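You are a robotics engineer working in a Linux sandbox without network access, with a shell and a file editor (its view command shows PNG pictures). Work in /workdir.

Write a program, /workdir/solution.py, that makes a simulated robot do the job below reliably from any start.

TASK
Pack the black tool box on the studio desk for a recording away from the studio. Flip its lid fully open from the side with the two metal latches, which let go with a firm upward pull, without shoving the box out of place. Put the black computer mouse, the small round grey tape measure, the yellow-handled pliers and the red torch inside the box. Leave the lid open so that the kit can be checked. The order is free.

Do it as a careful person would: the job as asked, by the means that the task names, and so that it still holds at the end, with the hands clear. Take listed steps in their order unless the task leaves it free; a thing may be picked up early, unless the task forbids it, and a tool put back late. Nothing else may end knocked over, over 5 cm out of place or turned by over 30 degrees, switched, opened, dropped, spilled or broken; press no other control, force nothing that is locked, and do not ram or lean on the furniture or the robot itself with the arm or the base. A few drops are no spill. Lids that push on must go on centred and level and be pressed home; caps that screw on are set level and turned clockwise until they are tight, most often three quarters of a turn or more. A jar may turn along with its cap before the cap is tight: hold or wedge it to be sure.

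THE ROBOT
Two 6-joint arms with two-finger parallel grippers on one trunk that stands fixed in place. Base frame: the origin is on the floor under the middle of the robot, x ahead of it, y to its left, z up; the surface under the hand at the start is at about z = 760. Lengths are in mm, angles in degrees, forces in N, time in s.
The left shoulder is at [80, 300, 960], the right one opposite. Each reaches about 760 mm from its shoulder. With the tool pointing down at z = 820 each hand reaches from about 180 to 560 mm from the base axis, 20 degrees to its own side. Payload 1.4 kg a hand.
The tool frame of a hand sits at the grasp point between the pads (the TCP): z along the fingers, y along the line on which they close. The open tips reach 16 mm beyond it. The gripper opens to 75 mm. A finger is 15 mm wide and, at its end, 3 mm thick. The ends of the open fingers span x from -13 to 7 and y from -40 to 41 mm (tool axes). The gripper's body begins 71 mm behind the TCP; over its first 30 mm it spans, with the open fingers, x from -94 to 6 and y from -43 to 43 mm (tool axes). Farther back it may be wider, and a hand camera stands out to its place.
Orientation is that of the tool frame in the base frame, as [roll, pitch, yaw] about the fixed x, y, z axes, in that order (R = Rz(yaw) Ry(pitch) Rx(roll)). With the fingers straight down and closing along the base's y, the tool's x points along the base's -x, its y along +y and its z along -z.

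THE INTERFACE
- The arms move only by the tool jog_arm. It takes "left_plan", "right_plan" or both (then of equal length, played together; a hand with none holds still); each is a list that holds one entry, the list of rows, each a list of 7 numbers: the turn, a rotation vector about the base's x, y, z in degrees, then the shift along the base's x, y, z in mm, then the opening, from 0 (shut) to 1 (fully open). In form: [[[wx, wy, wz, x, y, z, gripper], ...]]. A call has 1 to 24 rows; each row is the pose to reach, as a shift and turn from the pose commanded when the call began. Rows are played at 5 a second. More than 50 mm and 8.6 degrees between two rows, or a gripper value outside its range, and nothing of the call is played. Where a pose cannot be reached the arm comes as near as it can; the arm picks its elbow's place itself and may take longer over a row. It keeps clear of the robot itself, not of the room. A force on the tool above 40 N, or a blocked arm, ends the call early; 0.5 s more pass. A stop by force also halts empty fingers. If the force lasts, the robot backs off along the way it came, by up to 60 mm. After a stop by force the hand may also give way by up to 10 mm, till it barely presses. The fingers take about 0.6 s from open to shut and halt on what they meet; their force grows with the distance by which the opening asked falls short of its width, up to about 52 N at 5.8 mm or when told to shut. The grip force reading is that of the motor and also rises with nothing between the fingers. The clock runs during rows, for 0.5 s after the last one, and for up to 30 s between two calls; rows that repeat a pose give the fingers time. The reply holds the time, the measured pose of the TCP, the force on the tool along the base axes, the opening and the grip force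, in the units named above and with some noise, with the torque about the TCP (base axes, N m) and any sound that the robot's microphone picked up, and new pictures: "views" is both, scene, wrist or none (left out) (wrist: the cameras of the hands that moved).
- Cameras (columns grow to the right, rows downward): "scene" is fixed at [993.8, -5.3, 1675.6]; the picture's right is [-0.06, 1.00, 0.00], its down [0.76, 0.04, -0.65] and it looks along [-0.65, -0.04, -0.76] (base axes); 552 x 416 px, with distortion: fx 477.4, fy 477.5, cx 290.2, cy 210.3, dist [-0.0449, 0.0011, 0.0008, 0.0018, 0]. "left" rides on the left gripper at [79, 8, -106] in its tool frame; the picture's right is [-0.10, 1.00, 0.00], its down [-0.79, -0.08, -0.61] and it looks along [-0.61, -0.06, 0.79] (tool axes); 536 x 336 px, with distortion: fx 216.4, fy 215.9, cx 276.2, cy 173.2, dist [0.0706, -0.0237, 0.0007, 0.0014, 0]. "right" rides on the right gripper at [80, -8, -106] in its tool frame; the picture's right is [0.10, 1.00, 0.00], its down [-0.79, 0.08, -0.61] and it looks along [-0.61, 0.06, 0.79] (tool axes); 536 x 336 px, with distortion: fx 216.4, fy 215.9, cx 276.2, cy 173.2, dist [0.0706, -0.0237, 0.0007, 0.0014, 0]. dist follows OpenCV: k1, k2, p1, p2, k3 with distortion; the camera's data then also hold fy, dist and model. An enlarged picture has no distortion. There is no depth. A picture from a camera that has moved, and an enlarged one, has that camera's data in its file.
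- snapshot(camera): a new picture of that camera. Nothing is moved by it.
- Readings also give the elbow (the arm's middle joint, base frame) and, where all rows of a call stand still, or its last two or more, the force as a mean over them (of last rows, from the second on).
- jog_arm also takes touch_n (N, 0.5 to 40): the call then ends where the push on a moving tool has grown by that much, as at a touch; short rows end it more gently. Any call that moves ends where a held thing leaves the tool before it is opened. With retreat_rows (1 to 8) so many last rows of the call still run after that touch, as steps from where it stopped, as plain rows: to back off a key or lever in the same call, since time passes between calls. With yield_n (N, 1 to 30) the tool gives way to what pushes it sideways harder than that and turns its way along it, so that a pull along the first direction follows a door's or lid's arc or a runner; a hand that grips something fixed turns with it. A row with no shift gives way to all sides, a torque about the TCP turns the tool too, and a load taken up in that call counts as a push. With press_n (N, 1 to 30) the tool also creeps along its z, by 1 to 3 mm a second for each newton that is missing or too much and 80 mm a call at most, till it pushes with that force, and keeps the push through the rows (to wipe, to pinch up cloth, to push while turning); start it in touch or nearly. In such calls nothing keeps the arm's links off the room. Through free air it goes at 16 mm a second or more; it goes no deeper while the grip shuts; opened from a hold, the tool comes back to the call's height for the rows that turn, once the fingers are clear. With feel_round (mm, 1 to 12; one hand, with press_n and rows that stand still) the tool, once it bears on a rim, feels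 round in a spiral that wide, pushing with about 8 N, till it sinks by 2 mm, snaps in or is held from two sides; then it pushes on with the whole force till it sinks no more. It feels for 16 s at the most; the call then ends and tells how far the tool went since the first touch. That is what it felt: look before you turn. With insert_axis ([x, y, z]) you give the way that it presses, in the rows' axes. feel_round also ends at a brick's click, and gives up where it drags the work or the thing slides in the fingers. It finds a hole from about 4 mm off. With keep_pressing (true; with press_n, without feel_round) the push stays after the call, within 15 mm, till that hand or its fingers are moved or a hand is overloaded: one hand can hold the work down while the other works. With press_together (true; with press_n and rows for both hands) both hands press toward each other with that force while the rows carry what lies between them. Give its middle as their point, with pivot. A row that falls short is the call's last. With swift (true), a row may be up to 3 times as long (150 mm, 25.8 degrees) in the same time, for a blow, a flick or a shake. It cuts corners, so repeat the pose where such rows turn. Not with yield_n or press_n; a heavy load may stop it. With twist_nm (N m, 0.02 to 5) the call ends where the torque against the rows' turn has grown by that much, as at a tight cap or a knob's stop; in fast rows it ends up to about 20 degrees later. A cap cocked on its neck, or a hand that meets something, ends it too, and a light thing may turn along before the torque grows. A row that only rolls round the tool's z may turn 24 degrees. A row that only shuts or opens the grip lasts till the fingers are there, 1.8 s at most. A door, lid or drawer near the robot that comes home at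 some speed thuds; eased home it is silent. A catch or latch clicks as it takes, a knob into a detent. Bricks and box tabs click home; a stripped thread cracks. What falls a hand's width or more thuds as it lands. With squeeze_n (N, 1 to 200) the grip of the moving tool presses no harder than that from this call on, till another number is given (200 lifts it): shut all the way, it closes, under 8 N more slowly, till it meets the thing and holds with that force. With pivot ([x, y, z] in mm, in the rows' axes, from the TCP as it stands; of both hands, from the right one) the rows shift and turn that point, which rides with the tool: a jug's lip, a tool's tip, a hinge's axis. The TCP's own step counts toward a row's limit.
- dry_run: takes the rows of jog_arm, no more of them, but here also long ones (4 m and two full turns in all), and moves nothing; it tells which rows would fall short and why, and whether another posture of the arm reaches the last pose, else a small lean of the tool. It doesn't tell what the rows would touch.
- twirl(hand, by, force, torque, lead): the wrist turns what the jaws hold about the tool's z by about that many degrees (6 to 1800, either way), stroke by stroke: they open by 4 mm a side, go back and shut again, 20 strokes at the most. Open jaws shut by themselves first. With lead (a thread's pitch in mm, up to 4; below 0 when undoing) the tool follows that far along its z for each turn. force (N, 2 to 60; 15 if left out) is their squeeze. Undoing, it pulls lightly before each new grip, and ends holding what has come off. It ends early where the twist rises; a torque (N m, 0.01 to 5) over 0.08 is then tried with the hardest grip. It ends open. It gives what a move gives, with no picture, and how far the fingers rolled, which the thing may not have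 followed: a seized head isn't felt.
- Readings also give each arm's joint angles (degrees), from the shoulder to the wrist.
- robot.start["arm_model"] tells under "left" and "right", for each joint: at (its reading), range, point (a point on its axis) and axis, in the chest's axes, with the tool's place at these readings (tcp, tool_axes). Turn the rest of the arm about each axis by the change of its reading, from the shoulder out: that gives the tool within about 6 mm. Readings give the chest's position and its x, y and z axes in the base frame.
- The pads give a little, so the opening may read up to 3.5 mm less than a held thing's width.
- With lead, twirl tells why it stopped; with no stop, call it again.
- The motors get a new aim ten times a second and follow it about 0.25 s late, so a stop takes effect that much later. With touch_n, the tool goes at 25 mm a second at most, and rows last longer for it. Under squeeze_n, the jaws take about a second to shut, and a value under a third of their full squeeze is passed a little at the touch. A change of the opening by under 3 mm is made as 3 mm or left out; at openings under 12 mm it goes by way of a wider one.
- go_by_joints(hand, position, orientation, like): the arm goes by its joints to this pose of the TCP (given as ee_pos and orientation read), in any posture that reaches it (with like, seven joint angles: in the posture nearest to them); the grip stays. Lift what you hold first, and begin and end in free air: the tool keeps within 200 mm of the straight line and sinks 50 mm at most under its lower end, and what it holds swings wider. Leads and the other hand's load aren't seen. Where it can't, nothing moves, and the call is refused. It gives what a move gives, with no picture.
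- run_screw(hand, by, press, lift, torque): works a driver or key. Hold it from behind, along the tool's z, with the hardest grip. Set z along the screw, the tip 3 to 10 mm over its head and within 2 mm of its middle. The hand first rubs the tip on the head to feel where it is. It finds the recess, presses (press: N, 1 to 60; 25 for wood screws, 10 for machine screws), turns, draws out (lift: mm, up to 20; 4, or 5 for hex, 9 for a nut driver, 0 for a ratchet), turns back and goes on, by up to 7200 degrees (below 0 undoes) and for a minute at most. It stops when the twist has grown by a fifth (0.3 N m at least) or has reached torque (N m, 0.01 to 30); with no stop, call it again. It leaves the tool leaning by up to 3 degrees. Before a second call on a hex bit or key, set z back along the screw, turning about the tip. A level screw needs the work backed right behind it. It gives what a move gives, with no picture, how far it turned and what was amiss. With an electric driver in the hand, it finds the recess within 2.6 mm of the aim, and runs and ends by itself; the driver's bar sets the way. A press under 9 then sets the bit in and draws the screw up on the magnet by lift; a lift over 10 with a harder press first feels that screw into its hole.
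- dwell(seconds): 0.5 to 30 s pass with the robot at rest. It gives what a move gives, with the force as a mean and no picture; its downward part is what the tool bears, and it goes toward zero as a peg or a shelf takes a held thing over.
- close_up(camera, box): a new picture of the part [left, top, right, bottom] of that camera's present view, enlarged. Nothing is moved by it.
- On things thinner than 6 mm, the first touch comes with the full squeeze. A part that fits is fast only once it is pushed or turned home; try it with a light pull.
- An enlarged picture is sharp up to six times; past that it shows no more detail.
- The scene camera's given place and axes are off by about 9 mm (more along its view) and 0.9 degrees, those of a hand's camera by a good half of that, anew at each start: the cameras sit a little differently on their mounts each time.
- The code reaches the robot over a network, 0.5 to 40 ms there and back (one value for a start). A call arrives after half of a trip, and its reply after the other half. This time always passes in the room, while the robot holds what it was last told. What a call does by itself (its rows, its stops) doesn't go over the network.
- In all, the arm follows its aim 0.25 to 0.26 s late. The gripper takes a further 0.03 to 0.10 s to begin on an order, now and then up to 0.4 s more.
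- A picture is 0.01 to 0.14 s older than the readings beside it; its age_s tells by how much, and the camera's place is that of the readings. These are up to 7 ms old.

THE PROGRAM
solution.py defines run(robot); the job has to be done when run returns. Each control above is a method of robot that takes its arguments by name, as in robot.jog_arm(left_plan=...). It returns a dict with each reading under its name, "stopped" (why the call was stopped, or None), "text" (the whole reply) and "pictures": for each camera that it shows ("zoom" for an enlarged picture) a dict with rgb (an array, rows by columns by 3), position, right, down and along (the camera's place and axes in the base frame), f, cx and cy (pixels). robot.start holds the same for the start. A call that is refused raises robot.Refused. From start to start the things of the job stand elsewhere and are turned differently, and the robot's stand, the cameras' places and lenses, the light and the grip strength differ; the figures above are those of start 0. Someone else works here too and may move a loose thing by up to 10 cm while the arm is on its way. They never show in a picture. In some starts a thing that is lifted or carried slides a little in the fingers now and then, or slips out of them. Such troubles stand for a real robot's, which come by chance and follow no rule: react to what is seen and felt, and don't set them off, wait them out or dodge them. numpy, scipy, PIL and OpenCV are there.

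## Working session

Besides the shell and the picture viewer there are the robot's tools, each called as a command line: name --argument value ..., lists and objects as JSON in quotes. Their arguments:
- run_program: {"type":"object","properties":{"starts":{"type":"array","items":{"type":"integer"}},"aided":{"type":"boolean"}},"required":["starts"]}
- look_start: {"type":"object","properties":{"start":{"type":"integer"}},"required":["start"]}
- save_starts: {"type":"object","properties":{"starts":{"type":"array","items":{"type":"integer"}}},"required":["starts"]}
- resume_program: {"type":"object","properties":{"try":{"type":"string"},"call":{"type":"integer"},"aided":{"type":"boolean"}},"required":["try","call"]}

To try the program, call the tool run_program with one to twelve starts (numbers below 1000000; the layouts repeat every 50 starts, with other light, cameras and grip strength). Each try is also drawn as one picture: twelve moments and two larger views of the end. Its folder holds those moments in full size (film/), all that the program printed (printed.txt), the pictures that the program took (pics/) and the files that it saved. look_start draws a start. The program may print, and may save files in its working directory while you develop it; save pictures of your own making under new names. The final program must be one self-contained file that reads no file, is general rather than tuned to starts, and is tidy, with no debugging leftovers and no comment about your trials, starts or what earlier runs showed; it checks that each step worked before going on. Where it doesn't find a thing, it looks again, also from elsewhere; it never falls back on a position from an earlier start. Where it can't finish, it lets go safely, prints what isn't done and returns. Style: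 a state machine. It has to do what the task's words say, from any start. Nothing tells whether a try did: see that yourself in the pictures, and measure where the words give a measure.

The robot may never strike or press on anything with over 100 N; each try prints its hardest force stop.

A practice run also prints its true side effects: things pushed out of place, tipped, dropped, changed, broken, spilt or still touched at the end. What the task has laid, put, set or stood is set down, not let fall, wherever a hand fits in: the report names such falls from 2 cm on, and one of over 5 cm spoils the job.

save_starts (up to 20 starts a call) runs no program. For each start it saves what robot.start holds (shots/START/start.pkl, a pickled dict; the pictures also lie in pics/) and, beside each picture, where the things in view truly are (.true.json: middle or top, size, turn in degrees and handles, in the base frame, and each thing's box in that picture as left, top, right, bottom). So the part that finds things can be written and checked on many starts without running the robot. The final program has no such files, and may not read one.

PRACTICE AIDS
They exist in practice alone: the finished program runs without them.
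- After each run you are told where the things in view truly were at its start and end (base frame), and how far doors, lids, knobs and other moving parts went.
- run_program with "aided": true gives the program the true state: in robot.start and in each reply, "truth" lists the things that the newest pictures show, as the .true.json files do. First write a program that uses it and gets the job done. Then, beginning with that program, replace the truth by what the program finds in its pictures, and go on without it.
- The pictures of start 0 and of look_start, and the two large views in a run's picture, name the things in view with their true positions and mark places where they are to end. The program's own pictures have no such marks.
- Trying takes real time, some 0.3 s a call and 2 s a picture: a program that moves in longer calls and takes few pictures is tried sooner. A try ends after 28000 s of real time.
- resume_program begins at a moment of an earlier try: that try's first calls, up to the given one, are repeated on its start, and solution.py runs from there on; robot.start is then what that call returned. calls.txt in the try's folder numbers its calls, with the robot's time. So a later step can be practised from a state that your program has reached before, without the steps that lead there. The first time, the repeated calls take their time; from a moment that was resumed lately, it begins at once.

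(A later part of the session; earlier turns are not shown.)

```bash
cd /workdir/dev && cat p1_kin.py
```

```text
import copy
import functools
import itertools

import cv2
import numpy as np
from scipy.spatial.transform import Rotation

DESK = 760.0
OPEN = 75.0
UP = np.array([0.0, 0.0, 1.0])
SIDES = {"left": 1.0, "right": -1.0}
RANDOM = np.random.default_rng(1)


# ---------------------------------------------------------------- geometry

def unit(v):
    v = np.asarray(v, float)
    return v / np.maximum(np.linalg.norm(v, axis=-1, keepdims=True), 1e-9)


def turn(axis, degrees):
    """Rotation matrix (or a stack of them) about an axis."""
    vectors = np.multiply.outer(np.asarray(degrees, float), unit(axis))
    return Rotation.from_rotvec(vectors.reshape(-1, 3), degrees=True).as_matrix().reshape(vectors.shape[:-1] + (3, 3))


def rotvec(matrix):
    return Rotation.from_matrix(matrix).as_rotvec(degrees=True)


def rotmat(vector):
    return Rotation.from_rotvec(vector, degrees=True).as_matrix()


def wrap(degrees, period=360.0):
    return (degrees + period / 2) % period - period / 2


def about(axis, degrees):
    """Rotation matrices about the x (0), y (1) or z (2) axis."""
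    angle = np.radians(np.asarray(degrees, float))
    i, j = (axis + 1) % 3, (axis + 2) % 3
    matrix = np.zeros(angle.shape + (3, 3))
    matrix[..., axis, axis] = 1
    matrix[..., i, i] = matrix[..., j, j] = np.cos(angle)
    matrix[..., j, i], matrix[..., i, j] = np.sin(angle), -np.sin(angle)
    return matrix


def apply(matrix, vector):
    return (matrix @ np.asarray(vector, float)[..., None])[..., 0]


def tool_axes(yaw, tilt=0.0, lean=0.0):
    """Fingers down with the camera behind them, seen along `yaw`; `tilt` swings
    the fingers forward about the closing line, `lean` swings them sideways."""
    return about(2, yaw) @ about(0, lean) @ about(1, 180.0 - np.asarray(tilt))


def grid(*axes):
    return np.stack(np.meshgrid(*axes, indexing="ij"), -1).reshape(-1, len(axes)).astype(float)


def pose_of(frame, point, axes=np.eye(3)):
    """A point and axes given in a frame (origin, axes), in the base frame."""
    return frame[0] + apply(frame[1], point), frame[1] @ axes


def relative(frame):
    """The base frame as seen from a frame."""
    return -frame[0] @ frame[1], frame[1].T


def climb(score, points, spread, rounds=6, keep=8, children=200, low=-np.inf, high=np.inf):
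    """Best point and score of a random search that narrows round the best of `points`."""
    values = score(points)
    for i in range(rounds):
        best = np.argsort(-values)[:keep]
        noise = RANDOM.normal(size=(children, points.shape[1]))
        noise *= (RANDOM.uniform(size=noise.shape) < 0.7) * np.multiply(spread, 0.15 ** (i / rounds))
        new = np.clip(points[RANDOM.choice(best, children)] + noise, low, high)
        points, values = np.vstack([points[best], new]), np.append(values[best], score(new))
    return points[values.argmax()], values.max()


def polish(score, points, spread, rounds=4, children=30, low=-np.inf, high=np.inf):
    """Let each of several points climb to its own nearest peak; returns them and their scores."""
    for i in range(rounds):
        noise = RANDOM.normal(size=(len(points), children, points.shape[1])) * np.multiply(spread, 0.15 ** (i / rounds))
        noise *= (RANDOM.uniform(size=noise.shape) < 0.7) * (np.arange(children) > 0)[:, None]
        trials = np.clip(points[:, None] + noise, low, high)
        values = score(trials.reshape(-1, points.shape[1])).reshape(len(points), children)
        points = trials[np.arange(len(points)), values.argmax(1)]
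    return points, values.max(1)


def peaks(points, values, apart, count):
    """Indices of the best points that lie apart from each other."""
    found, left = [], np.argsort(-values)
    while len(left) and len(found) < count:
        found.append(left[0])
        left = left[np.linalg.norm(points[left] - points[left[0]], axis=1) > apart]
    return found


def search(score, low, high, count=2000, rounds=6):
    """Best point and score between two corners."""
    low, high = np.array(low, float), np.array(high, float)
    points = RANDOM.uniform(low, high, (count, len(low)))
    return climb(score, points, 0.12 * (high - low), rounds, max(count // 200, 8), max(count // 6, 200), low, high)


# -------------------------------------------------------------- kinematics
# Joints: base yaw, shoulder, elbow, wrist pitch, wrist yaw, roll (degrees).

Q_LOW = np.array([-120.0, -88.0, 2.0, -88.0, -88.0, -118.0])
Q_HIGH = np.array([120.0, 118.0, 175.0, 88.0, 88.0, 118.0])
SHOULDER, UPPER_ARM, FOREARM, WRIST, HAND, CRANK = 20.0, 264.0, 252.2, 74.0, 166.3, 44.0
FOREARM_BEND = np.arctan2(60.0, 245.0)


def arm_base(side):
    return np.array([60.0, 300.0 * SIDES[side], 960.0])


def forward(side, q):
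    """TCP, tool axes and the points (shoulder, elbow, forearm root, wrist, wrist centre, wrist motor)."""
    yaw, shoulder, elbow, pitch, swing, roll = np.moveaxis(np.radians(q), -1, 0)[..., None]
    out = np.concatenate([np.cos(yaw), np.sin(yaw), 0 * yaw], -1)
    across = np.cross(UP, out)

    def along(angle):
        return np.sin(angle) * out + np.cos(angle) * UP

    slope = shoulder + elbow + pitch
    p_shoulder = arm_base(side) + SHOULDER * out
    p_elbow = p_shoulder + UPPER_ARM * along(shoulder)
    p_wrist = p_elbow + FOREARM * along(shoulder + elbow - FOREARM_BEND)
    p_centre = p_wrist + WRIST * along(slope)
    z = np.cos(swing) * along(slope) + np.sin(swing) * across
    x0 = along(slope + np.pi / 2)
    x = np.cos(roll) * x0 + np.sin(roll) * np.cross(z, x0)
    p_root = p_elbow + 60 * along(shoulder + elbow - np.pi / 2)
    points = np.stack([p_shoulder, p_elbow, p_root, p_wrist, p_centre, p_centre - 84 * x0], -2)
    return p_centre + HAND * z + CRANK * x, np.stack([x, np.cross(z, x), z], -1), points


def inverse(side, p, axes, nearest=False):
    """Joint angles for a tool pose (or a stack of them); out of reach they are NaN, or the nearest."""
    x, z = axes[..., 0], axes[..., 2]
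    w = p - HAND * z - CRANK * x - arm_base(side)
    x, z = np.broadcast_to(x, w.shape), np.broadcast_to(z, w.shape)
    yaw = np.arctan2(w[..., 1], w[..., 0])
    out = np.stack([np.cos(yaw), np.sin(yaw), 0 * yaw], -1)
    swing = np.arcsin(np.clip((z * np.cross(UP, out)).sum(-1), -1, 1))
    slope = np.arctan2((z * out).sum(-1), z[..., 2]) % (2 * np.pi)
    r = (w * out).sum(-1) - WRIST * np.sin(slope) - SHOULDER
    h = w[..., 2] - WRIST * np.cos(slope)
    cosine = (r * r + h * h - UPPER_ARM ** 2 - FOREARM ** 2) / (2 * UPPER_ARM * FOREARM)
    bend = np.arccos(np.clip(cosine, -1, 1) if nearest else np.where(abs(cosine) <= 1, cosine, np.nan))
    shoulder = np.arctan2(r, h) - np.arctan2(FOREARM * np.sin(bend), UPPER_ARM + FOREARM * np.cos(bend))
    elbow = bend + FOREARM_BEND
    x0 = np.cos(slope)[..., None] * out - np.sin(slope)[..., None] * UP
    roll = np.arctan2((x * np.cross(z, x0)).sum(-1), (x * x0).sum(-1))
    return np.degrees(np.stack([yaw, shoulder, elbow, slope - shoulder - elbow, swing, roll], -1))


def joint_room(q):
    """Degrees left to the nearest joint limit or to the stretched elbow."""
    room = np.minimum(q - Q_LOW, Q_HIGH - q).min(-1)
    return np.nan_to_num(np.minimum(room, (q[..., 2] - 25.0) / 2), nan=-99.0)


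# -------------------------------------------------------------- collisions

class Solid:
    """A box with rounded edges; with zero half sizes also a capsule or a ball."""

    def __init__(self, centre, half=(0, 0, 0), axes=np.eye(3), radius=0.0):
        self.centre, self.half = np.asarray(centre, float), np.asarray(half, float)
        self.axes, self.radius = axes, radius

    def distance(self, points):
        d = abs((points - self.centre) @ self.axes) - self.half
        outside = np.maximum(d, 0)
        return np.sqrt((outside * outside).sum(-1)) + np.minimum(d.max(-1), 0) - self.radius

    def hides(self, eye, points):
        start, ray = (eye - self.centre) @ self.axes, (points - eye) @ self.axes + 1e-9
        a, b = (-self.half - self.radius - start) / ray, (self.half + self.radius - start) / ray
        return np.maximum(np.minimum(a, b).max(-1), 0) < np.minimum(np.maximum(a, b).min(-1), 1)


class Balls:
    """Several balls as one obstacle."""

    def __init__(self, centres, radii):
        self.centres, self.radii = centres, radii

    def distance(self, points):
        squares = (points * points).sum(-1)[..., None] - 2 * points @ self.centres.T + (self.centres ** 2).sum(-1)
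        return (np.sqrt(np.maximum(squares, 0)) - self.radii).min(-1)


DESK_TOP = Solid([700, 0, DESK - 100], [1500, 1500, 100])
CHEST = Solid([50, 0, 835], [128, 445, 40])
MAST = Solid([0, 0, 1300], [0, 0, 450], radius=40)


def hand_balls(opening):
    """Balls (x, y, z, radius) in the tool frame that cover fingers, body and camera."""
    finger = [(2, 12, 4), (-6, 12, 4), (1, -2, 5), (-16, -2, 5), (-1, -20, 7), (-30, -20, 7),
              (-3, -42, 10), (-27, -42, 10), (-51, -42, 10), (-6, -68, 13), (-44, -68, 13), (-82, -68, 13)]
    balls = [(x, s * (opening / 2 + r - 2), z, r) for x, z, r in finger for s in (-1, 1)]
    balls += [(x, y, -86, 18) for x in (-12, -76) for y in (-27, 0, 27)]
    balls += [(-44, 0, -120, 33), (2, 0, -126, 9), (26, 0, -123, 9), (52, 0, -120, 9), (84, 0, -113, 22)]
    return np.array(balls, float)


ARM_MIX = np.array([(1 - t, t, 0, 0, 0, 0) for t in (0.4, 0.6, 0.8, 1.0)]
                   + [(0, 0, 1 - t, t, 0, 0) for t in np.linspace(0, 1, 8)]
                   + [(0, 0, 0, 0.5, 0.5, 0), (0, 0, 0, 0, 1, 0), (0, 0, 0, 0, 0.45, 0.55), (0, 0, 0, 0, 0, 1)])
ARM_RADII = np.array([40] * 4 + [36] * 7 + [42, 36, 35, 39, 39], float)


def arm_balls(side, q, hand):
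    """Centres (..., n, 3) and radii (n) of balls over the whole arm; `hand` are those in the tool frame."""
    tcp, axes, points = forward(side, q)
    centres = [tcp[..., None, :] + hand[:, :3] @ np.swapaxes(axes, -1, -2), ARM_MIX @ points]
    return np.concatenate(centres, -2), np.concatenate([hand[:, 3], ARM_RADII])


def gap(centres, radii, solids):
    return np.min([(solid.distance(centres) - radii).min(-1) for solid in solids], 0)


def clearance(side, q, hand, solids):
    """Smallest gap in mm between the arm and the solids, for each posture."""
    return np.where(np.isnan(q).any(-1), -99.0, gap(*arm_balls(side, np.nan_to_num(q), hand), solids))


def straddle(point, axes, opening, floor):
    """How far back along the fingers the TCP must stay from a point for their tips to clear a floor."""
    tips = hand_balls(opening)[:8]
    lowest = (axes[..., 2, :] @ tips[:, :3].T - tips[:, 3]).min(-1)
    return np.maximum(floor - lowest - point[..., 2], 0) / np.maximum(-axes[..., 2, 2], 0.1)


Q_WEIGHT = np.array([1.0, 1.0, 0.8, 0.6, 0.5, 0.3])


def joint_line(a, b, step=2.0):
    count = int(np.linalg.norm((b - a) * Q_WEIGHT) / step) + 1
    return a + (b - a) * np.linspace(0, 1, count + 1)[:, None]


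def find_path(start, goal, is_free, rounds=1200):
    """Corners of a free path in joint space (two random trees, then short cuts), or None."""
    def passable(a, b):
        return is_free(joint_line(a, b)).all()

    if passable(start, goal):
        return [start, goal]
    trees = [([start], [None]), ([goal], [None])]

    def grow(tree, target):
        nodes, parents = tree
        near = int(np.argmin(np.linalg.norm((np.array(nodes) - target) * Q_WEIGHT, axis=1)))
        line = joint_line(nodes[near], target)
        free = np.append(is_free(line), False)
        reach = int(np.argmin(free)) - 1
        if reach > 0:
            nodes.append(line[reach] if reach == len(line) - 1 else line[(reach + 1) * 2 // 3])
            parents.append(near)
        return reach > 0, reach == len(line) - 1

    def branch(tree):
        nodes, parents = tree
        index, out = len(nodes) - 1, []
        while index is not None:
            out.append(nodes[index])
            index = parents[index]
        return out

    for i in range(rounds):
        middle = start + (goal - start) * RANDOM.uniform()
        spread = np.array([15, 25, 25, 30, 20, 20]) * (0.5 + min(i / 150, 1.5))
        target = np.clip(middle + RANDOM.normal(size=6) * spread, Q_LOW + 5, Q_HIGH - 5)
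        first, second = trees[i % 2], trees[1 - i % 2]
        if grow(first, target)[0] and grow(second, first[0][-1])[1]:
            break
    else:
        return None
    path = branch(trees[0])[::-1] + branch(trees[1])[1:]
    for _ in range(40):
        i, j = sorted(RANDOM.choice(len(path) - 1, 2))
        a = path[i] + (path[i + 1] - path[i]) * RANDOM.uniform()
        b = path[j] + (path[j + 1] - path[j]) * RANDOM.uniform()
        if i < j and passable(a, b):
            path = path[:i + 1] + [a, b] + path[j + 1:]
    return path
```

```bash
cd /workdir/dev && cat p2_eye.py p2b_cal.py p2c_find.py
```

```text
# ---------------------------------------------------------------- pictures

GRIPPER_OUTLINE = np.array([(210, 128), (232, 128), (240, 245), (310, 245), (312, 135), (342, 135),
                            (480, 260), (470, 336), (80, 336), (70, 255)])
CHANNELS = {"grey": ((1 / 3, 1 / 3, 1 / 3), 0.012), "red": ((1, -0.7, -0.3), 0.07), "yellow": ((0.4, 0.6, -1), 0.07)}


def blur(image, sigma):
    return cv2.GaussianBlur(image, (0, 0), sigma)


def reading_pose(reply, side):
    return (np.array(reply[side + "_ee_pos"], float),
            Rotation.from_euler("xyz", reply[side + "_orientation"], degrees=True).as_matrix())


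class View:
    """A hand camera's picture without distortion; `position` and `axes` are set by the calibration."""

    def __init__(self, side, reply):
        picture = reply["pictures"][side]
        tcp, tool = reading_pose(reply, side)
        self.side, self.q = side, inverse(side, tcp, tool, nearest=True)
        self.position = np.array(picture["position"], float)
        self.axes = np.stack([picture["right"], picture["down"], picture["along"]], 1).astype(float)
        self.mount = (tool.T @ (self.position - tcp), tool.T @ self.axes)
        self.focal = np.array([picture["f"], picture.get("fy", picture["f"])], float)
        self.middle = np.array([picture["cx"], picture["cy"]], float)
        lens = np.array([[self.focal[0], 0, self.middle[0]], [0, self.focal[1], self.middle[1]], [0, 0, 1]])
        height, width = picture["rgb"].shape[:2]
        maps = cv2.initUndistortRectifyMap(lens, np.array(picture.get("dist", np.zeros(5)), float), None, lens,
                                           (width, height), cv2.CV_32FC1)
        self.rgb = cv2.remap(np.ascontiguousarray(picture["rgb"]), *maps, cv2.INTER_CUBIC, None, cv2.BORDER_REPLICATE)
        self.mask = ((maps[0] > 2) & (maps[0] < width - 3) & (maps[1] > 2) & (maps[1] < height - 3)).astype(np.uint8)
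        cv2.fillPoly(self.mask, [GRIPPER_OUTLINE], 0)
        self.fields = {}

    def pixels(self, points):
        seen = (points - self.position) @ self.axes
        return (seen[..., :2] / np.maximum(seen[..., 2:], 1) * self.focal + self.middle).astype(np.float32)

    def shows(self, points, screens=(), margin=15):
        pixels = self.pixels(points)
        inside = ((pixels > -margin) & (pixels < np.add(self.mask.shape[::-1], margin))).all(1)
        return inside & ~np.any([screen.hides(self.position, points) for screen in screens], 0)

    def field(self, channel, sigma):
        if (channel, sigma) not in self.fields:
            self.fields[channel, sigma] = edge_field(self.edges(channel), self.mask, sigma)
        return self.fields[channel, sigma]

    def slopes(self, channel):
        image = blur(np.log(self.rgb.astype(np.float32) + 10) @ np.float32(CHANNELS[channel][0]), 0.9)
        return cv2.Scharr(image, -1, 1, 0) / 32, cv2.Scharr(image, -1, 0, 1) / 32

    def edges(self, channel):
        """Edge strength times (cos, sin) of twice the edge's angle, so that its polarity does not matter."""
        gx, gy = self.slopes(channel)
        norm = 3.0 * blur(gx * gx + gy * gy, 3.5) + CHANNELS[channel][1] ** 2
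        return np.dstack([(gx * gx - gy * gy) / norm, 2 * gx * gy / norm])

    def busy(self):
        """How much goes on near each pixel, beside the mask."""
        square = np.hypot(*self.slopes("grey")) ** 2
        return np.dstack([blur(square / (square + 0.06 ** 2), 2) * self.mask, self.mask]).astype(np.float32)

    def features(self):
        """Rays and descriptors of the picture's distinctive points."""
        grey = (255 * np.sqrt(self.rgb.mean(2) / 255)).astype(np.uint8)
        points, found = cv2.SIFT_create(1500, contrastThreshold=0.012).detectAndCompute(grey, self.mask)
        if len(points) < 2:
            return np.zeros((2, 3)), np.zeros((2, 128), np.float32)
        flat = (np.array([point.pt for point in points]) - self.middle) / self.focal
        return np.c_[flat, np.ones(len(flat))], np.sqrt(found / found.sum(1, keepdims=True))


# ------------------------------------------------------------ edge matching
# A shape is a table of edge pieces: point, tangent, facing, rounding radius
# and the cosine down to which the piece faces the camera.

def edge(corners, facing, radius=0.0, limit=0.1, step=10.0):
    """Pieces along a polyline; `facing` is a direction or a function of the points."""
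    corners = np.array(corners, float)
    run = np.r_[0, np.cumsum(np.linalg.norm(np.diff(corners, axis=0), axis=1))]
    stops = np.linspace(0, run[-1], max(int(round(run[-1] / step)), 1) + 1)
    ends = np.stack([np.interp(stops, run, column) for column in corners.T], 1)
    points = (ends[1:] + ends[:-1]) / 2
    faces = unit(facing(points) if callable(facing) else np.tile(facing, (len(points), 1)))
    return np.c_[points, unit(np.diff(ends, axis=0)), faces, np.tile([radius, limit], (len(points), 1))]


def mirrored(shape, axis):
    flip = np.ones(11)
    flip[[axis, axis + 3, axis + 6]] = -1
    return np.vstack([shape, shape * flip])


def edge_field(edges, mask, sigma):
    soft = blur(edges * mask[..., None], sigma) * (1 + sigma * sigma) ** 0.4 if sigma else edges * mask[..., None]
    return np.dstack([soft, mask]).astype(np.float32)


def project_edges(shape, centres, axes, view):
    """Pixels, picture normals and weights of a shape's pieces, for a stack of poses."""
    shape = shape.astype(np.float32)
    point, tangent, facing, (radius, limit) = shape[:, :3], shape[:, 3:6], shape[:, 6:9], shape[:, 9:].T
    back = np.swapaxes(axes, -1, -2)
    ray = point - apply(back, view.position - centres).astype(np.float32)[:, None]
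    depth = np.sqrt(np.einsum("nek,nek->ne", ray, ray))
    normal = np.cross(tangent, ray)
    length = np.sqrt(np.einsum("nek,nek->ne", normal, normal)) + 1e-6
    side = np.einsum("nek,ek->ne", normal, facing) / length
    shown = np.where(radius > 0, abs(side), -np.einsum("nek,ek->ne", ray, facing) / depth) > limit
    to_camera = (back @ view.axes).astype(np.float32)
    seen = (ray + normal * (np.sign(side) * radius / length)[..., None]) @ to_camera
    normal = (normal @ to_camera)[..., :2]
    pixels = seen[..., :2] / np.maximum(seen[..., 2:], 1) * np.float32(view.focal) + np.float32(view.middle)
    return pixels, normal, shown * length / depth * np.minimum(1, 330 / depth)


def edge_support(shape, centres, axes, view, field):
    """For each piece of the shape: how much edge the picture shows along it, and how much it could show."""
    pixels, normal, weight = project_edges(shape, centres, axes, view)
    found = cv2.remap(field, pixels, None, cv2.INTER_LINEAR)
    nx, ny = normal[..., 0], normal[..., 1]
    along = (found[..., 0] * (nx * nx - ny * ny) + found[..., 1] * 2 * nx * ny) / (nx * nx + ny * ny + 1e-6)
    return weight * along, weight * found[..., 2]


# ------------------------------------------------------------- calibration

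FINGER_EDGES = mirrored(np.vstack([edge(line, (1, 0, 0), limit=-2, step=4) for line in (
    [(5.7, 37.5, 5), (11.2, 37.5, -50)], [(-14.1, 37.5, 5), (-39.8, 37.5, -35)], [(7, 42.9, -8), (7, 57.7, -45)])]), 1)


def camera_shift(views):
    """How far a hand's camera sits from its stated place, from the open fingers in its pictures."""
    edges = np.mean([view.edges("grey") for view in views], 0)
    camera = copy.copy(views[0])
    camera.position, camera.axes = camera.mount
    shifts = grid(*[np.arange(-12, 13, 2.4)] * 3)
    for sigma in (2.0, 0.0):
        field = edge_field(edges, np.ones_like(camera.mask), sigma)

        def score(x):
            found, shown = edge_support(FINGER_EDGES, x, np.tile(np.eye(3), (len(x), 1, 1)), camera, field)
            return found.sum(1) / shown.sum(1)

        shifts = climb(score, shifts, 1.5, children=100)[0][None]
    return -shifts[0]


def match_views(views):
    """Index pairs of views and the rays in which both see the same point."""
    features = [view.features() for view in views]
    rows = []
    for (i, (rays_a, marks_a)), (j, (rays_b, marks_b)) in itertools.combinations(enumerate(features), 2):
        distance = np.sqrt(np.maximum(2 - 2 * marks_a @ marks_b.T, 0))
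        nearest = distance.argmin(1)
        first, second = np.partition(distance, 1, axis=1)[:, :2].T
        good = (first < 0.78 * second) & (distance.argmin(0)[nearest] == np.arange(len(nearest)))
        if good.sum() < 10:
            continue
        a, b = rays_a[good], rays_b[nearest[good]]
        agree = cv2.findEssentialMat(a[:, :2].copy(), b[:, :2].copy(), np.eye(3), cv2.RANSAC, 0.999, 0.005)[1]
        if agree is not None and agree.sum() >= 10:
            rows += [(i, j, *a[k], *b[k]) for k in RANDOM.permutation(np.flatnonzero(agree))[:50]]
    rows = np.array(rows).reshape(-1, 8)
    return rows[:, :2].astype(int), unit(rows[:, 2:5]), unit(rows[:, 5:])


class Calibration:
    """What the readings of one arm are off by: its joints' zeros and its camera's seat."""

    SPREAD = np.array([2.0] * 6 + [0.5] * 3 + [0.8] * 3)
    PLAY = np.array([0.1, 0.12, 0.15, 0.25, 0.2, 0.2])

    def __init__(self):
        self.values, self.shift = np.zeros(12), np.zeros(3)

    def camera(self, view, values, play=0.0):
        tcp, tool, _ = forward(view.side, view.q + values[..., :6] + play)
        seat = tool @ rotmat(values[..., 6:9])
        return tcp + apply(seat, view.mount[0] + self.shift + values[..., 9:]), seat @ view.mount[1]


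def calibrate(views, calibrations):
    """Fit both arms' calibrations so that matched rays meet; returns how many of them do."""
    for side, calibration in calibrations.items():
        calibration.shift = camera_shift([view for view in views if view.side == side])
    pairs, rays_a, rays_b = match_views(views)
    first = {side: 12 * i for i, side in enumerate(calibrations)}
    spread = np.r_[np.tile(Calibration.SPREAD, 2), np.tile(Calibration.PLAY, len(views))]

    def cameras(x):
        poses = [calibrations[view.side].camera(view, x[:, first[view.side]:][:, :12], x[:, 24 + 6 * i:][:, :6])
                 for i, view in enumerate(views)]
        return (np.stack(part, 1) for part in zip(*poses))

    def misses(x):
        """Pixels by which each pair of rays misses, and by which their crossing lies off the desk."""
        position, axes = cameras(x)
        a, b = apply(axes[:, pairs[:, 0]], rays_a), apply(axes[:, pairs[:, 1]], rays_b)
        origin_a, origin_b = position[:, pairs[:, 0]], position[:, pairs[:, 1]]
        base = unit(origin_b - origin_a)
        normal_a, normal_b = np.cross(base, a), np.cross(base, b)
        skew = (normal_a * b).sum(-1) / np.sqrt((normal_a ** 2 + normal_b ** 2).sum(-1) + 1e-12)
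        spot = origin_a + a * ((DESK - origin_a[..., 2]) / np.minimum(a[..., 2], -0.05))[..., None]
        along = (np.cross(b, unit(spot - origin_b)) * unit(normal_b)).sum(-1)
        return views[0].focal[0] * np.concatenate([skew, along], -1)

    x = np.zeros(len(spread))
    for scale in (15, 8, 4, 2, 1, 0.7, 0.5, 0.5, 0.5, 0.5, 0.5, 0.5):
        trials = misses(x + np.vstack([0 * x, 0.01 * np.diag(spread)]))
        miss, slope = trials[0], (trials[1:] - trials[0]) / 0.01
        skew, along = np.split(miss, 2)
        weight = 1 / (scale ** 2 + skew ** 2) / (1 + (skew / (4 * scale)) ** 2)
        weight = np.r_[weight, weight * 0.5 * (scale <= 1) / (1 + (along / 1.5) ** 2) ** 2]
        step = np.linalg.solve((slope * weight) @ slope.T + np.eye(len(x)), (slope * weight) @ miss + x / spread)
        x -= step * spread
    for side, calibration in calibrations.items():
        calibration.values = x[first[side]:][:12]
    for view, position, axes in zip(views, *(part[0] for part in cameras(x[None]))):
        view.position, view.axes = position, axes
    return int((abs(skew) < 1).sum())


# ------------------------------------------------------------------ shapes
# A thing's frame has its origin on the surface under it and x along its length.

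def arc(centre, radius, plane, start=0, end=360):
    angle = np.radians(np.linspace(start, end, 25))
    return np.array(centre) + radius * (np.outer(np.cos(angle), np.eye(3)[plane[0]]) + np.outer(np.sin(angle), np.eye(3)[plane[1]]))


def fourfold(*pieces):
    return mirrored(mirrored(np.vstack(pieces), 0), 1)


def mouse_shape():
    core = np.vstack([arc((29, 0, 10), 11, (0, 1), 0, 90), [(5, 10, 17)], arc((-24.3, 0, 16), 13.8, (0, 1), 90, 180)])
    outline = edge(core, lambda p: p * [1, 1, 0] - np.clip(p, [-24.3, 0, 0], [29, 0, 0]), 16, 0, step=8)
    wheel = edge([(17.5, 0, 32.5), (17.5, 3.7, 32.5), (36, 3.7, 29.5), (36, 0, 29.5)], UP, limit=0.3, step=5)
    return mirrored(np.vstack([outline, wheel]), 1)


def tape_shape():
    hub = np.array([0, 0, 33.5])
    rim = edge(arc(hub + [0, 16, 0], 25, (0, 2), -50, 230), lambda p: unit((p - hub) * [1, 0, 1]) + [0, 1, 0], 4.5, 0.5, step=14)
    face = edge(arc(hub + [0, 17.5, 0], 28, (0, 2)), (0, 1, 0), limit=0.25, step=14)
    ends = [edge([hub - [0, 12, 0], hub + [0, 12, 0]], (s, 0, 0), 34.3, 0.3, step=8) for s in (-1, 1)]
    return np.vstack([mirrored(np.vstack([rim, face]), 1)] + ends)


def torch_shape():
    return mirrored(np.vstack([edge([(-78, 0, 15), (18, 0, 18.5)], (0, 1, 0), 16, 0, step=16),
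                               edge([(45, 0, 22), (80, 0, 22)], (0, 1, 0), 22.5, 0, step=12),
                               edge([(-76, 0, 15), (-76, 12, 15)], (-1, 0, 0), 8, 0, step=6),
                               edge([(74, 0, 22), (74, 18, 22)], (1, 0, 0), 10, 0, step=9)]), 1)


def pliers_shape():
    grips = [edge([(-80, 20.5, 8), (-35, 20.7, 8), (12, 15.4, 8)], (0, s, 0), 7.9, 0, step=16) for s in (-1, 1)]
    return mirrored(np.vstack(grips + [edge([(-83.6, 16.5, 8), (-83.6, 24.5, 8)], (-1, 0, 0), 2, 0, step=4),
                                       edge([(16.4, 10.4, 8), (16.4, 19.4, 8)], (1, 0, 0), 2, 0, step=4)]), 1)


# The box's x runs along its hinge, its y from the latches to the hinge.
BODY_EDGES = fourfold(edge([(0, 98.5, 0), (120, 98.5, 0)], (0, 1, 0), step=30),
                      edge([(193.5, 0, 0), (193.5, 80, 0)], (1, 0, 0), step=27),
                      edge([(178, 81.8, 15), (183.3, 87.1, 120)], (1, 1, 0), 16.7, 0.6, step=26),
                      edge([(0, 103.9, 123), (85, 103.9, 123)], (0, 1, 0), step=21),
                      edge([(150, 103.9, 123), (180, 103.9, 123)], (0, 1, 0), step=30),
                      edge([(198.6, 0, 123), (198.6, 85, 123)], (1, 0, 0), step=21))
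LID_EDGES = fourfold(edge([(0, 92.3, 161.7), (175, 92.3, 161.7)], (0, 1, 1), 10.9, 0.6, step=25),
                     edge([(187.7, 0, 161.7), (187.7, 80, 161.7)], (1, 0, 1), 10.9, 0.6, step=20),
                     edge([(99.7, 0, 178.4), (99.7, 55, 178.4)], UP, step=27),
                     edge([(179.7, 0, 178.4), (179.7, 55, 178.4)], UP, step=27),
                     edge([(108, 63.7, 178.4), (170, 63.7, 178.4)], UP, step=21))
RIM_EDGES = fourfold(edge([(0, 102.5, 123.5), (180, 102.5, 123.5)], UP, limit=-2, step=20),
                     edge([(197.5, 0, 123.5), (197.5, 85, 123.5)], UP, limit=-2, step=14))
LATCH_EDGES = mirrored(np.vstack([
    edge([(94, -105.5, 108), (132, -105.5, 108), (132, -105.5, 143), (94, -105.5, 143), (94, -105.5, 108)], (0, -1, 0), step=12),
    edge([(0, -101, 129), (32, -101, 129)], (0, -1, 0.3), step=12),
    edge([(110, 104.4, 125), (148, 104.4, 125)], (0, 1, 0.3), step=6)]), 0)


# ----------------------------------------------------------------- finding

def frames(places, level=DESK):
    """Origins and axes of places given as (x, y, yaw)."""
    return np.c_[places[:, :2], np.full(len(places), level)], about(2, places[:, 2])


def agreement(shape, channel, sigma, views, origins, axes, screens=(), margin=15):
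    """For each pose, how well the views bear the shape out; a few strong edges count less than a whole outline."""
    found, shown = total = np.zeros((2, len(origins), len(shape)), np.float32)
    middles = origins + apply(axes, shape[:, :3].mean(0))
    for view in views:
        seen = np.flatnonzero(view.shows(middles, screens, margin))
        for part in np.split(seen, np.arange(1500, len(seen), 1500)) if len(seen) else ():
            total[:, part] += edge_support(shape, origins[part], axes[part], view, view.field(channel, sigma))
    support = 1 - np.exp(-4 * np.maximum(found / (shown + 0.05), -0.2))
    return (support * np.sqrt(shown)).sum(1) / (np.sqrt(shown).sum(1) + 0.35 * len(shape))


class Look:
    """How a kind of thing shows in pictures; `clear` are the half sizes of an oval of plain desk round it."""

    def __init__(self, shape, channel="grey", clear=None, step=(9, 9, 15)):
        self.shape, self.channel, self.step = shape, channel, np.array(step, float)
        self.ring = None if clear is None else arc((0, 0, 0), 1, (0, 1))[1::2] * (*clear, 0)

    def clutter(self, views, origins, axes, screens):
        total = np.tile([0.3, 1.0], (len(origins), 1))
        for view in views if self.ring is not None else ():
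            seen = np.flatnonzero(view.shows(origins + 20 * UP, screens))
            for part in np.split(seen, np.arange(9000, len(seen), 9000)) if len(seen) else ():
                pixels = view.pixels(origins[part, None] + self.ring @ np.swapaxes(axes[part], 1, 2))
                total[part] += cv2.remap(view.busy, pixels, None, cv2.INTER_LINEAR).sum(1)
        return np.maximum(total[:, 0] / total[:, 1] - 0.3, 0)

    def score(self, views, places, sigma, screens=(), level=DESK, tidy=0.6):
        poses = frames(places, level)
        value = agreement(self.shape[::1 + (sigma > 2)], self.channel, sigma, views, *poses, screens)
        return value - tidy * self.clutter(views, *poses, screens) if tidy else value

    def refine(self, views, places, screens=(), level=DESK, keep=8):
        """The best distinct places (x, y, yaw) near the given ones, with their scores, best first."""
        for sigma, spread, count in ((1.2, 0.6 * self.step, 3 * keep), (0.6, 2.0, keep)):
            places = polish(lambda x: self.score(views, x, sigma, screens, level, 0), places, spread, 5, 40)[0]
            values = self.score(views, places, sigma, screens, level)
            best = np.argsort(-values)[:count] if sigma > 1 else peaks(places[:, :2], values, 40, count)
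            places, values = places[best], values[best]
        return list(zip(places, values))

    def locate(self, views, low, high, screens=(), level=DESK, tries=60):
        """The best places between two corners that lie outside the screens."""
        places = grid(*map(np.arange, (*low, 0), (*np.add(high, 1), 180), self.step))
        for screen in screens:
            places = places[screen.distance(frames(places, level + 10)[0]) > 10]
        if not len(places):
            return [(np.zeros(3), -1.0)]
        values = self.score(views, places, 2.5, screens, level, 0.4)
        places = places[peaks(places[:, :2], values, 3 * self.step[0], tries)]
        reverse = 2 * apply(about(2, places[:, 2]), self.shape[:, :3].mean(0) * (1, 1, 0)) + (0, 0, 180)
        return self.refine(views, np.vstack([places, places + reverse]), screens, level)


def round_shape(rings, walls):
    """An upright vessel from its rings (height, radius) and straight walls (from, to, radius)."""
    return np.vstack([edge(arc((0, 0, z), r, (0, 1)), UP, limit=-2, step=14) for z, r in rings]
                     + [edge([(0, 0, a), (0, 0, b)], (s, 0, 0), r, -1, step=14) for a, b, r in walls for s in (-1, 1)])


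BOX_LOOK = Look(np.vstack([BODY_EDGES, LID_EDGES]), step=(14, 14, 5))
CUP_LOOK = Look(round_shape([(92, 38)], [(8, 88, 38)]), step=(7, 7, 180))
BOTTLE_LOOK = Look(round_shape([(212, 15)], [(10, 150, 32), (195, 212, 15)]), step=(7, 7, 180))
```

```bash
cd /workdir/dev && cat p3_arm.py p4_box.py
```

```text
# -------------------------------------------------------------------- arms

class Failed(Exception):
    """A step did not work; the state machine decides what follows."""


def jog(orders, **options):
    """Play equally long lists of poses on one or both arms; False after a stop."""
    arms = list(orders)
    rows, last = [], [arm.aim for arm in arms]
    for poses in zip(*orders.values()):
        steps = [(new[0] - old[0], rotvec(new[1] @ old[1].T)) for new, old in zip(poses, last)]
        size = max(max(np.linalg.norm(shift) / 49, np.linalg.norm(swing) / 8.45) for shift, swing in steps)
        shares = [3 / max(size, 3)] if options.get("swift") else np.linspace(0, 1, int(size) + 2)[1:]
        rows += [[(old[0] + shift * t, rotmat(swing * t) @ old[1]) for old, (shift, swing) in zip(last, steps)] for t in shares]
        last = rows[-1]
    if len(arms) == 1 and arms[0].squeeze:
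        options["squeeze_n"] = arms[0].squeeze
    for i in range(0, len(rows), 24):
        parts = dict(zip(arms, zip(*rows[i:i + 24])))
        plans = {arm.side + "_plan": [np.round([[*rotvec(axes @ arm.aim[1].T), *(tcp - arm.aim[0]), arm.opening / OPEN]
                                                for tcp, axes in part], 4).tolist()] for arm, part in parts.items()}
        reply = arms[0].robot.jog_arm(**plans, **options)
        for arm in (arms[0], arms[0].other):
            arm.reply, arm.aim = reply, parts[arm][-1] if arm in parts else arm.aim
            if reply["stopped"]:
                arm.aim, arm.goal, arm.trim = reading_pose(reply, arm.side), arm.q, np.zeros(6)
        if reply["stopped"]:
            return False
    return True


class Arm:
    """One arm, moved in true joint angles: the readings plus the calibration."""

    FRICTION = np.array([0.12, 0.3, 0.25, 0.22, 0.27, 0.25])
    STIFFNESS = np.array([90.0, 90.0, 90.0, 12.0, 12.0, 12.0])
    WRIST_LEAD = 7.5

    def __init__(self, robot, side):
        self.robot, self.side, self.other = robot, side, None
        self.reply = robot.start
        self.calibration = Calibration()
        self.aim = reading_pose(self.reply, side)
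        self.goal = self.q
        self.heading, self.trim = np.zeros(6), np.zeros(6)
        self.opening, self.squeeze = OPEN, None
        self.load, self.weight = np.zeros((0, 4)), 0.0

    @property
    def q(self):
        return inverse(self.side, *reading_pose(self.reply, self.side), nearest=True) + self.calibration.values[:6]

    @property
    def pose(self):
        return forward(self.side, self.q)[:2]

    @property
    def miss(self):
        return self.pose[0] - forward(self.side, self.goal)[0]

    @property
    def width(self):
        return self.reply[self.side + "_gripper_width"]

    @property
    def balls(self):
        return np.vstack([hand_balls(max(self.opening, self.width)), self.load])

    def give(self, q, force, torque=(0, 0, 0)):
        """Degrees by which the order must lead each joint for the TCP to exert a force and a torque."""
        tcp, axes, _ = forward(self.side, q + np.vstack([np.zeros(6), np.degrees(0.001) * np.eye(6)]))
        effort = (tcp[1:] - tcp[0]) @ force + 1000 * np.radians(rotvec(axes[1:] @ axes[0].T)) @ torque
        lead = np.degrees(effort / self.STIFFNESS)
        return lead * self.WRIST_LEAD / max(*abs(lead[3:]), self.WRIST_LEAD)

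    def order(self, q, *effort):
        """The pose to ask for to get to a posture, ahead of friction and load."""
        self.heading = np.clip(self.heading + (q - self.goal) / 0.15, -1, 1)
        self.goal = q
        lead = self.trim + self.FRICTION * self.heading + self.give(q, *(effort or [self.weight * UP]))
        return forward(self.side, np.clip(q + lead - self.calibration.values[:6], Q_LOW - 1.5, Q_HIGH + 1.5))[:2]

    def play(self, postures, **options):
        return jog({self: [self.order(q) for q in postures]}, **options)

    def follow(self, line, step, **options):
        """Move along a dense line of postures, by about `step` mm a row."""
        tcp = forward(self.side, line)[0]
        length = np.maximum(np.linalg.norm(np.diff(tcp, axis=0), axis=1), 5.2 * np.linalg.norm(np.diff(line, axis=0), axis=1))
        run = np.r_[0, np.cumsum(length / np.broadcast_to(step, len(line))[1:] + 1e-9)]
        stops = np.linspace(0, run[-1], int(run[-1]) + 2)[1:]
        return self.play(np.stack([np.interp(stops, run, column) for column in line.T], 1), **options)

    def straight(self, tcp, axes=None, step=10.0, **options):
        start, start_axes, _ = forward(self.side, self.goal)
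        t = np.linspace(0, 1, 25)[:, None]
        swing = np.zeros(3) if axes is None else rotvec(axes @ start_axes.T)
        line = inverse(self.side, start + (tcp - start) * t, rotmat(swing * t) @ start_axes, nearest=True)
        return self.follow(np.clip(line, Q_LOW - 1, Q_HIGH + 1), step, **options)

    def settle(self, tolerance=1.5):
        """In free air, work off what sag and friction leave between the goal and the readings."""
        for _ in range(4):
            if np.linalg.norm(self.miss) < tolerance:
                break
            error = self.goal - self.q
            heading = np.where(abs(error) > 0.12, np.sign(error), self.heading)
            self.trim = np.clip(self.trim + np.where(heading * self.heading > 0, 0.8, 0.4) * error, -5, 5)
            self.heading = heading
            self.play([self.goal])

    def grip(self, opening, squeeze=None):
        self.opening, self.squeeze = float(np.clip(opening, 0, OPEN)), squeeze or self.squeeze
        jog({self: [self.aim] * 3})

    def look(self):
        view = View(self.side, {**self.reply, "pictures": self.robot.snapshot(camera=self.side)["pictures"]})
        view.position, view.axes = self.calibration.camera(view, self.calibration.values)
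        return view

    def solids(self, q=None):
        """The arm as an obstacle to the other one."""
        hand = np.vstack([[(-5, 0, -5, 34), (-25, 0, -40, 52), (-44, 0, -95, 62), (65, 0, -113, 42)], self.load])
        return [Balls(*arm_balls(self.side, self.q if q is None else q, hand))]

    def route(self, goal, solids, margin=35.0):
        """A line of postures round the solids, closer to them only near a tight start or goal."""
        start, balls = self.goal, self.balls
        ends = np.array([start, goal])
        tight = clearance(self.side, ends, balls, solids) - 2

        def is_free(q):
            away = np.linalg.norm((q[:, None] - ends) * Q_WEIGHT, axis=-1)
            needed = np.minimum(wanted, (tight + 0.03 * wanted * np.maximum(away - 2, 0)).min(1))
            return (clearance(self.side, q, balls, solids) > needed) & (joint_room(q) > min(0, joint_room(ends).min() - 1))

        for wanted in (margin, margin / 2, margin / 5):
            path = find_path(start, goal, is_free)
            if path:
                return np.vstack([joint_line(a, b, 0.5) for a, b in zip(path, path[1:])])
        raise Failed("no free path for the %s arm" % self.side)

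    def travel(self, goal, solids, margin=35.0):
        line = self.route(goal, solids, margin)
        self.trim = np.zeros(6)
        return self.follow(line, np.clip(clearance(self.side, line, self.balls, solids) * 0.8, 8, 40))


# ----------------------------------------------------------------- the box

class Box:
    """The tool box: its place (x, y, yaw) and its lid's angle."""

    HINGE = np.array([0.0, 106.0, 124.0])
    BAR_HEIGHT, LID_TOP, FLOOR, WIDE_OPEN = 191.0, 177.0, 4.0, 105.0
    INSIDE = np.array([190.0, 94.0])

    def __init__(self, place, angle=0.0):
        self.place, self.angle = np.array(place, float), angle

    @property
    def frame(self):
        return np.append(self.place[:2], DESK), about(2, self.place[2])

    def lid_frame(self, angle):
        """The frame in which the lid, at any angle, keeps the coordinates it has when shut."""
        hinge, axes = pose_of(self.frame, self.HINGE, about(0, -np.asarray(angle, float)))
        return hinge - apply(axes, self.HINGE), axes

    @staticmethod
    def block(frame, centre, half, radius=0.0):
        return Solid(pose_of(frame, centre)[0], np.subtract(half, radius), frame[1], radius)

    def body(self):
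        return [self.block(self.frame, (0, 0, 62), (199, 105, 62), 2)]

    def walls(self):
        return [self.block(self.frame, centre, half) for s in (-1, 1)
                for centre, half in (((0, 100 * s, 62), (199, 5, 62)), ((195 * s, 0, 62), (4, 105, 62)))]

    def lid(self, angle):
        return [self.block(self.lid_frame(angle), (0, 0, 150), (199, 105, 27), 10)]

    def bar(self, angle):
        return [self.block(self.lid_frame(angle), (0, 0, 187), (88, 12, 11), 6)]

    def skirt(self, angle):
        return [self.block(self.lid_frame(angle), (0, -102, 150), (199, 3, 27))]

    def lid_load(self, angle):
        """The force at the bar that carries the lid."""
        return 6.0 * np.cos(np.radians(angle + 16)) * self.lid_frame(angle / 2 + 10)[1][:, 2]

    def solids(self):
        return (self.walls() if self.angle > 45 else self.body()) + self.lid(self.angle) + self.bar(self.angle)

    def agreement(self, views, states, sigma):
        """How well the views bear out states (x, y, yaw, lid angle) of the box."""
        body = frames(states)
        hinge, axes = pose_of(body, self.HINGE, about(0, -states[:, 3]))
        lid = hinge - apply(axes, self.HINGE), axes
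        shapes = (RIM_EDGES, RIM_EDGES) if states[0, 3] > 45 else (BODY_EDGES, LID_EDGES)
        parts = [agreement(shape, "grey", sigma, views, *frame, margin=300) for shape, frame in zip(shapes, (body, lid))]
        return (np.mean(parts, 0) + np.min(parts, 0)) / 2

    def fit(self, views, reach, angles):
        """The best state within `reach` mm of the present place, and its score."""
        spread = np.array([reach, reach, reach / 3])
        low, high = np.append(self.place - spread, angles[0]), np.append(self.place + spread, angles[1])
        state = search(lambda x: self.agreement(views, x, 2.5), low, high, 150 * int(reach), 4)[0]
        for sigma in (1.2, 0.6):
            state, score = climb(lambda x: self.agreement(views, x, sigma), state[None], np.multiply(sigma, (4, 4, 1, 2)), 5, 6, 80, low, high)
        return state, score


def room_and_gap(side, q, hand, solids, enough=25.0):
    """How comfortable postures are, in mm: the lesser of their joint room and their clearance."""
    value = np.minimum(3 * joint_room(q), enough)
    reached = value > 0
    if reached.any():
        value[reached] = np.minimum(value[reached], clearance(side, q[reached], hand, solids))
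    return np.where(reached, value, value - 60)


class Lift:
    """A way for one hand to hold the carry bar and raise the lid to an angle."""

    LOW, HIGH = (-1, -45, -45, -48, -25), (1, 50, 45, 48, 25)

    def __init__(self, box, side, angle, solids, lean=0.0):
        self.box, self.side, self.angle, self.solids, self.lean = box, side, angle, solids, lean
        self.choice, self.value = search(self.score, self.LOW, self.HIGH, 1500, 5)

    def poses(self, angle, back=0.0, choices=None):
        flip, tilt, first_lean, last_lean, along = (self.choice if choices is None else choices).T
        lean = first_lean + (last_lean - first_lean) * np.asarray(angle) / self.angle
        axes = about(0, lean) @ tool_axes(180 * (flip > 0), tilt)
        point = np.multiply.outer(along, (1, 0, 0)) + self.box.BAR_HEIGHT * UP
        back = back + straddle(point, axes, 24, self.box.LID_TOP + 1)
        return pose_of(self.box.lid_frame(angle), point - axes[..., 2] * back[..., None], axes)

    def posture(self, angle, back=0.0, choices=None):
        return inverse(self.side, *self.poses(angle, back, choices))

    def score(self, choices):
        hand, values = hand_balls(45)[12:], []
        steps = [(angle, 0) for angle in np.linspace(0, self.angle, int(self.angle / 20) + 2)] + [(0, 30), (self.angle, 30)]
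        for angle, back in steps:
            solids = self.solids + self.box.body() + self.box.lid(angle)
            values.append(room_and_gap(self.side, self.posture(angle, back, choices), hand, solids, 18) + (back > 0) * 6)
        _, tilt, first_lean, last_lean, along = (choices - (0, 0, self.lean, self.lean, 0)).T
        strain = (tilt / 25) ** 2 + (first_lean / 18) ** 2 + (last_lean / 22) ** 2 + (along / 15) ** 2
        return np.min(values, 0) - strain - ((choices[:, 2] - choices[:, 3]) / 30) ** 2


class Push:
    """A way for the shut fingers of the other hand to get under the raised lid and push it over."""

    LOW, HIGH = (-60, -140, -60, -60, -35, -20, -180), (60, 140, 60, 60, 20, 40, 180)
    LAST = 88.0

    def __init__(self, box, side, wedge, solids, holder):
        self.box, self.side, self.wedge, self.solids, self.holder = box, side, wedge, solids, holder
        self.first = wedge / 2
        self.choice, self.value = search(self.score, self.LOW, self.HIGH, 4000, 7)

    def poses(self, angle, back=0.0, choices=None):
        choices = self.choice if choices is None else choices
        share = ((np.asarray(angle) - self.first) / (self.LAST - self.first))[..., None]
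        along, heading, rise = np.moveaxis(choices[..., 0:6:2] * (1 - share) + choices[..., 1:6:2] * share, -1, 0)
        depth = np.interp(angle, (30, 75), (0, 46)) + 0 * along
        tip = pose_of(self.box.lid_frame(angle), np.stack([along, 0 * along - 68 + depth / 5, 124 + depth], -1))[0]
        axes = tool_axes(self.box.place[2] + 90 + heading, 90 + rise) @ about(2, choices[..., 6])
        return tip - axes[..., 2] * (16 + back), axes

    def posture(self, angle, back=0.0, choices=None):
        return inverse(self.side, *self.poses(angle, back, choices))

    def score(self, choices):
        hand, box, values = hand_balls(0), self.box, []
        fixed = self.solids + box.body()
        for back in (0, 35, 70):
            solids = fixed + self.holder + box.lid(self.wedge) + (box.lid(0) if back == 70 else [])
            values.append(room_and_gap(self.side, self.posture(self.first, back, choices), hand, solids))
        values.append(room_and_gap(self.side, self.posture(self.wedge, 0, choices), hand, fixed + self.holder))
        for angle in np.linspace(self.wedge, self.LAST, 6):
            q = self.posture(angle, 0, choices)
            values.append(room_and_gap(self.side, q, hand[18:], fixed + box.lid(angle)) + 8)
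            if angle > 55:
                values.append(room_and_gap(self.side, q, hand[:18], box.skirt(angle)) + 8)
        return np.min(values, 0) - 0.04 * abs(choices[:, 2:4]).sum(1) - 0.01 * abs(choices[:, :2]).sum(1)


class Blow:
    """A brisk stroke of the shut fingers that jerks the latches open while the other hand pulls on the lid.

    The box is lighter than the latches' hold, so a steady pull alone mostly lifts it whole.
    A level gives the stroke's two rows (mm), the other hand's extra pull (N) and the fingers' bite (mm).
    """

    RUN_UP = 70.0

    def __init__(self, box, side, solids):
        self.box, self.side, self.solids = box, side, solids
        self.choice, self.value = search(self.score, self.LOW, self.HIGH, 4000, 7)

    def posture(self, run, bite=0.0):
        q, rates, _ = self.stroke(self.choice, bite)
        return q + run * rates

    def stroke(self, choices, bite=0.0):
        """The posture at the touch, the joints' change per mm of the stroke, and the wrist's give in mm per N."""
        tcp, axes = self.touch(choices)
        q = inverse(self.side, *pose_of(self.box.frame, tcp + bite * self.INWARD, axes))
        tcp, axes, _ = forward(self.side, np.nan_to_num(q, nan=45.0)[..., None, :] + 0.01 * np.eye(7, 6, -1))
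        tips = tcp + 16 * axes[..., 2]
        levers, way = (tips[..., 1:, :] - tips[..., :1, :]) / 0.01, self.box.frame[1] @ unit(self.WAY)
        rates = apply(np.linalg.pinv(np.swapaxes(levers[..., :3, :], -1, -2)), way)
        give = ((np.degrees(levers[..., 3:, :]) @ way) ** 2 / Arm.STIFFNESS[3:]).sum(-1) / 1000
        return q, np.concatenate([rates, 0 * rates], -1), give

    def score(self, choices):
        q, rates, give = self.stroke(choices)
        hand, box = hand_balls(0), self.box.solids()
        values = [room_and_gap(self.side, q + s * rates, hand[18:], box, 15) for s in (-self.RUN_UP, 0)]
        values += [room_and_gap(self.side, q + s * rates, hand, self.solids, 15) for s in (-self.RUN_UP, 0, self.CARRY)]
        return np.min(values, 0) - self.strain(choices) - 5 * give - 10 * np.maximum(np.linalg.norm(rates, axis=-1) - 0.3, 0)


class Flick(Blow):
    """Upward, under the lip between the two latches."""

    LOW, HIGH = (-20, -75, -15, -180), (20, 75, 45, 180)
    WAY, INWARD, CARRY, LEAN = (0, 0.15, 1), np.array([0.0, 1.0, 0.0]), 150.0, 0.0
    LEVELS = ((75, 100, 0, 2), (75, 160, 0, 2), (75, 215, 0, 3), (75, 215, 0, 6), (75, 215, 8, 3), (75, 215, 8, 0))
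    TIP = np.array([(x + t * widen, s * (3 + 6 * t), 16 - 30 * t)
                    for x, widen in ((-8, -18), (-1, -8), (6, 2)) for s in (-1, 1) for t in np.linspace(0, 0.6, 19)])

    def hook(self, choices):
        """Tool axes, the spot of the fingertips that meets the lip, and how steeply they slope off it there."""
        axes = tool_axes(90 + choices[..., 1], 90 - choices[..., 2]) @ about(2, choices[..., 3])
        x, y, z = np.moveaxis(self.TIP @ np.swapaxes(axes, -1, -2), -1, 0)
        depth = y.max(-1, keepdims=True) - y
        low, top, high = ((z - 8 * np.maximum(depth - d, 0)).max(-1) for d in (2.5, 4.5, 5.5))
        return axes, np.stack([x[..., ::19].mean(-1), y.max(-1), top], -1), np.degrees(np.arctan2(high - low, 3))

    def touch(self, choices):
        axes, spot, _ = self.hook(choices)
        return np.multiply.outer(choices[..., 0], (1, 0, 0)) + (0, -99, 128) - spot, axes

    def strain(self, choices):
        return (choices[:, 0] / 8) ** 2 + 0.4 * np.maximum(self.hook(choices)[2] - 15, 0)


class Knock(Blow):
    """Level, on the wall under the hinge: for latches that face away, out of the arms' reach."""

    LOW, HIGH = (-120, -60, -10, -180), (120, 60, 60, 180)
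    WAY, INWARD, CARRY, LEAN = (0, -1, 0), np.zeros(3), 40.0, -8.0
    LEVELS = ((70, -70, 0, 0), (75, -70, 10, 0), (75, -70, 20, 0), (75, -70, 30, 0), (75, -20, 30, 0), (75, -20, 38, 0))

    def touch(self, choices):
        axes = tool_axes(choices[..., 1] - 90, 90 - choices[..., 2]) @ about(2, choices[..., 3])
        return np.multiply.outer(choices[..., 0], (1, 0, 0)) + (0, 104, 118) - 16 * axes[..., 2], axes

    def strain(self, choices):
        return 6 + (choices[:, 0] / 30) ** 2 + (choices[:, 1] / 25) ** 2 + ((choices[:, 2] - 10) / 15) ** 2
```

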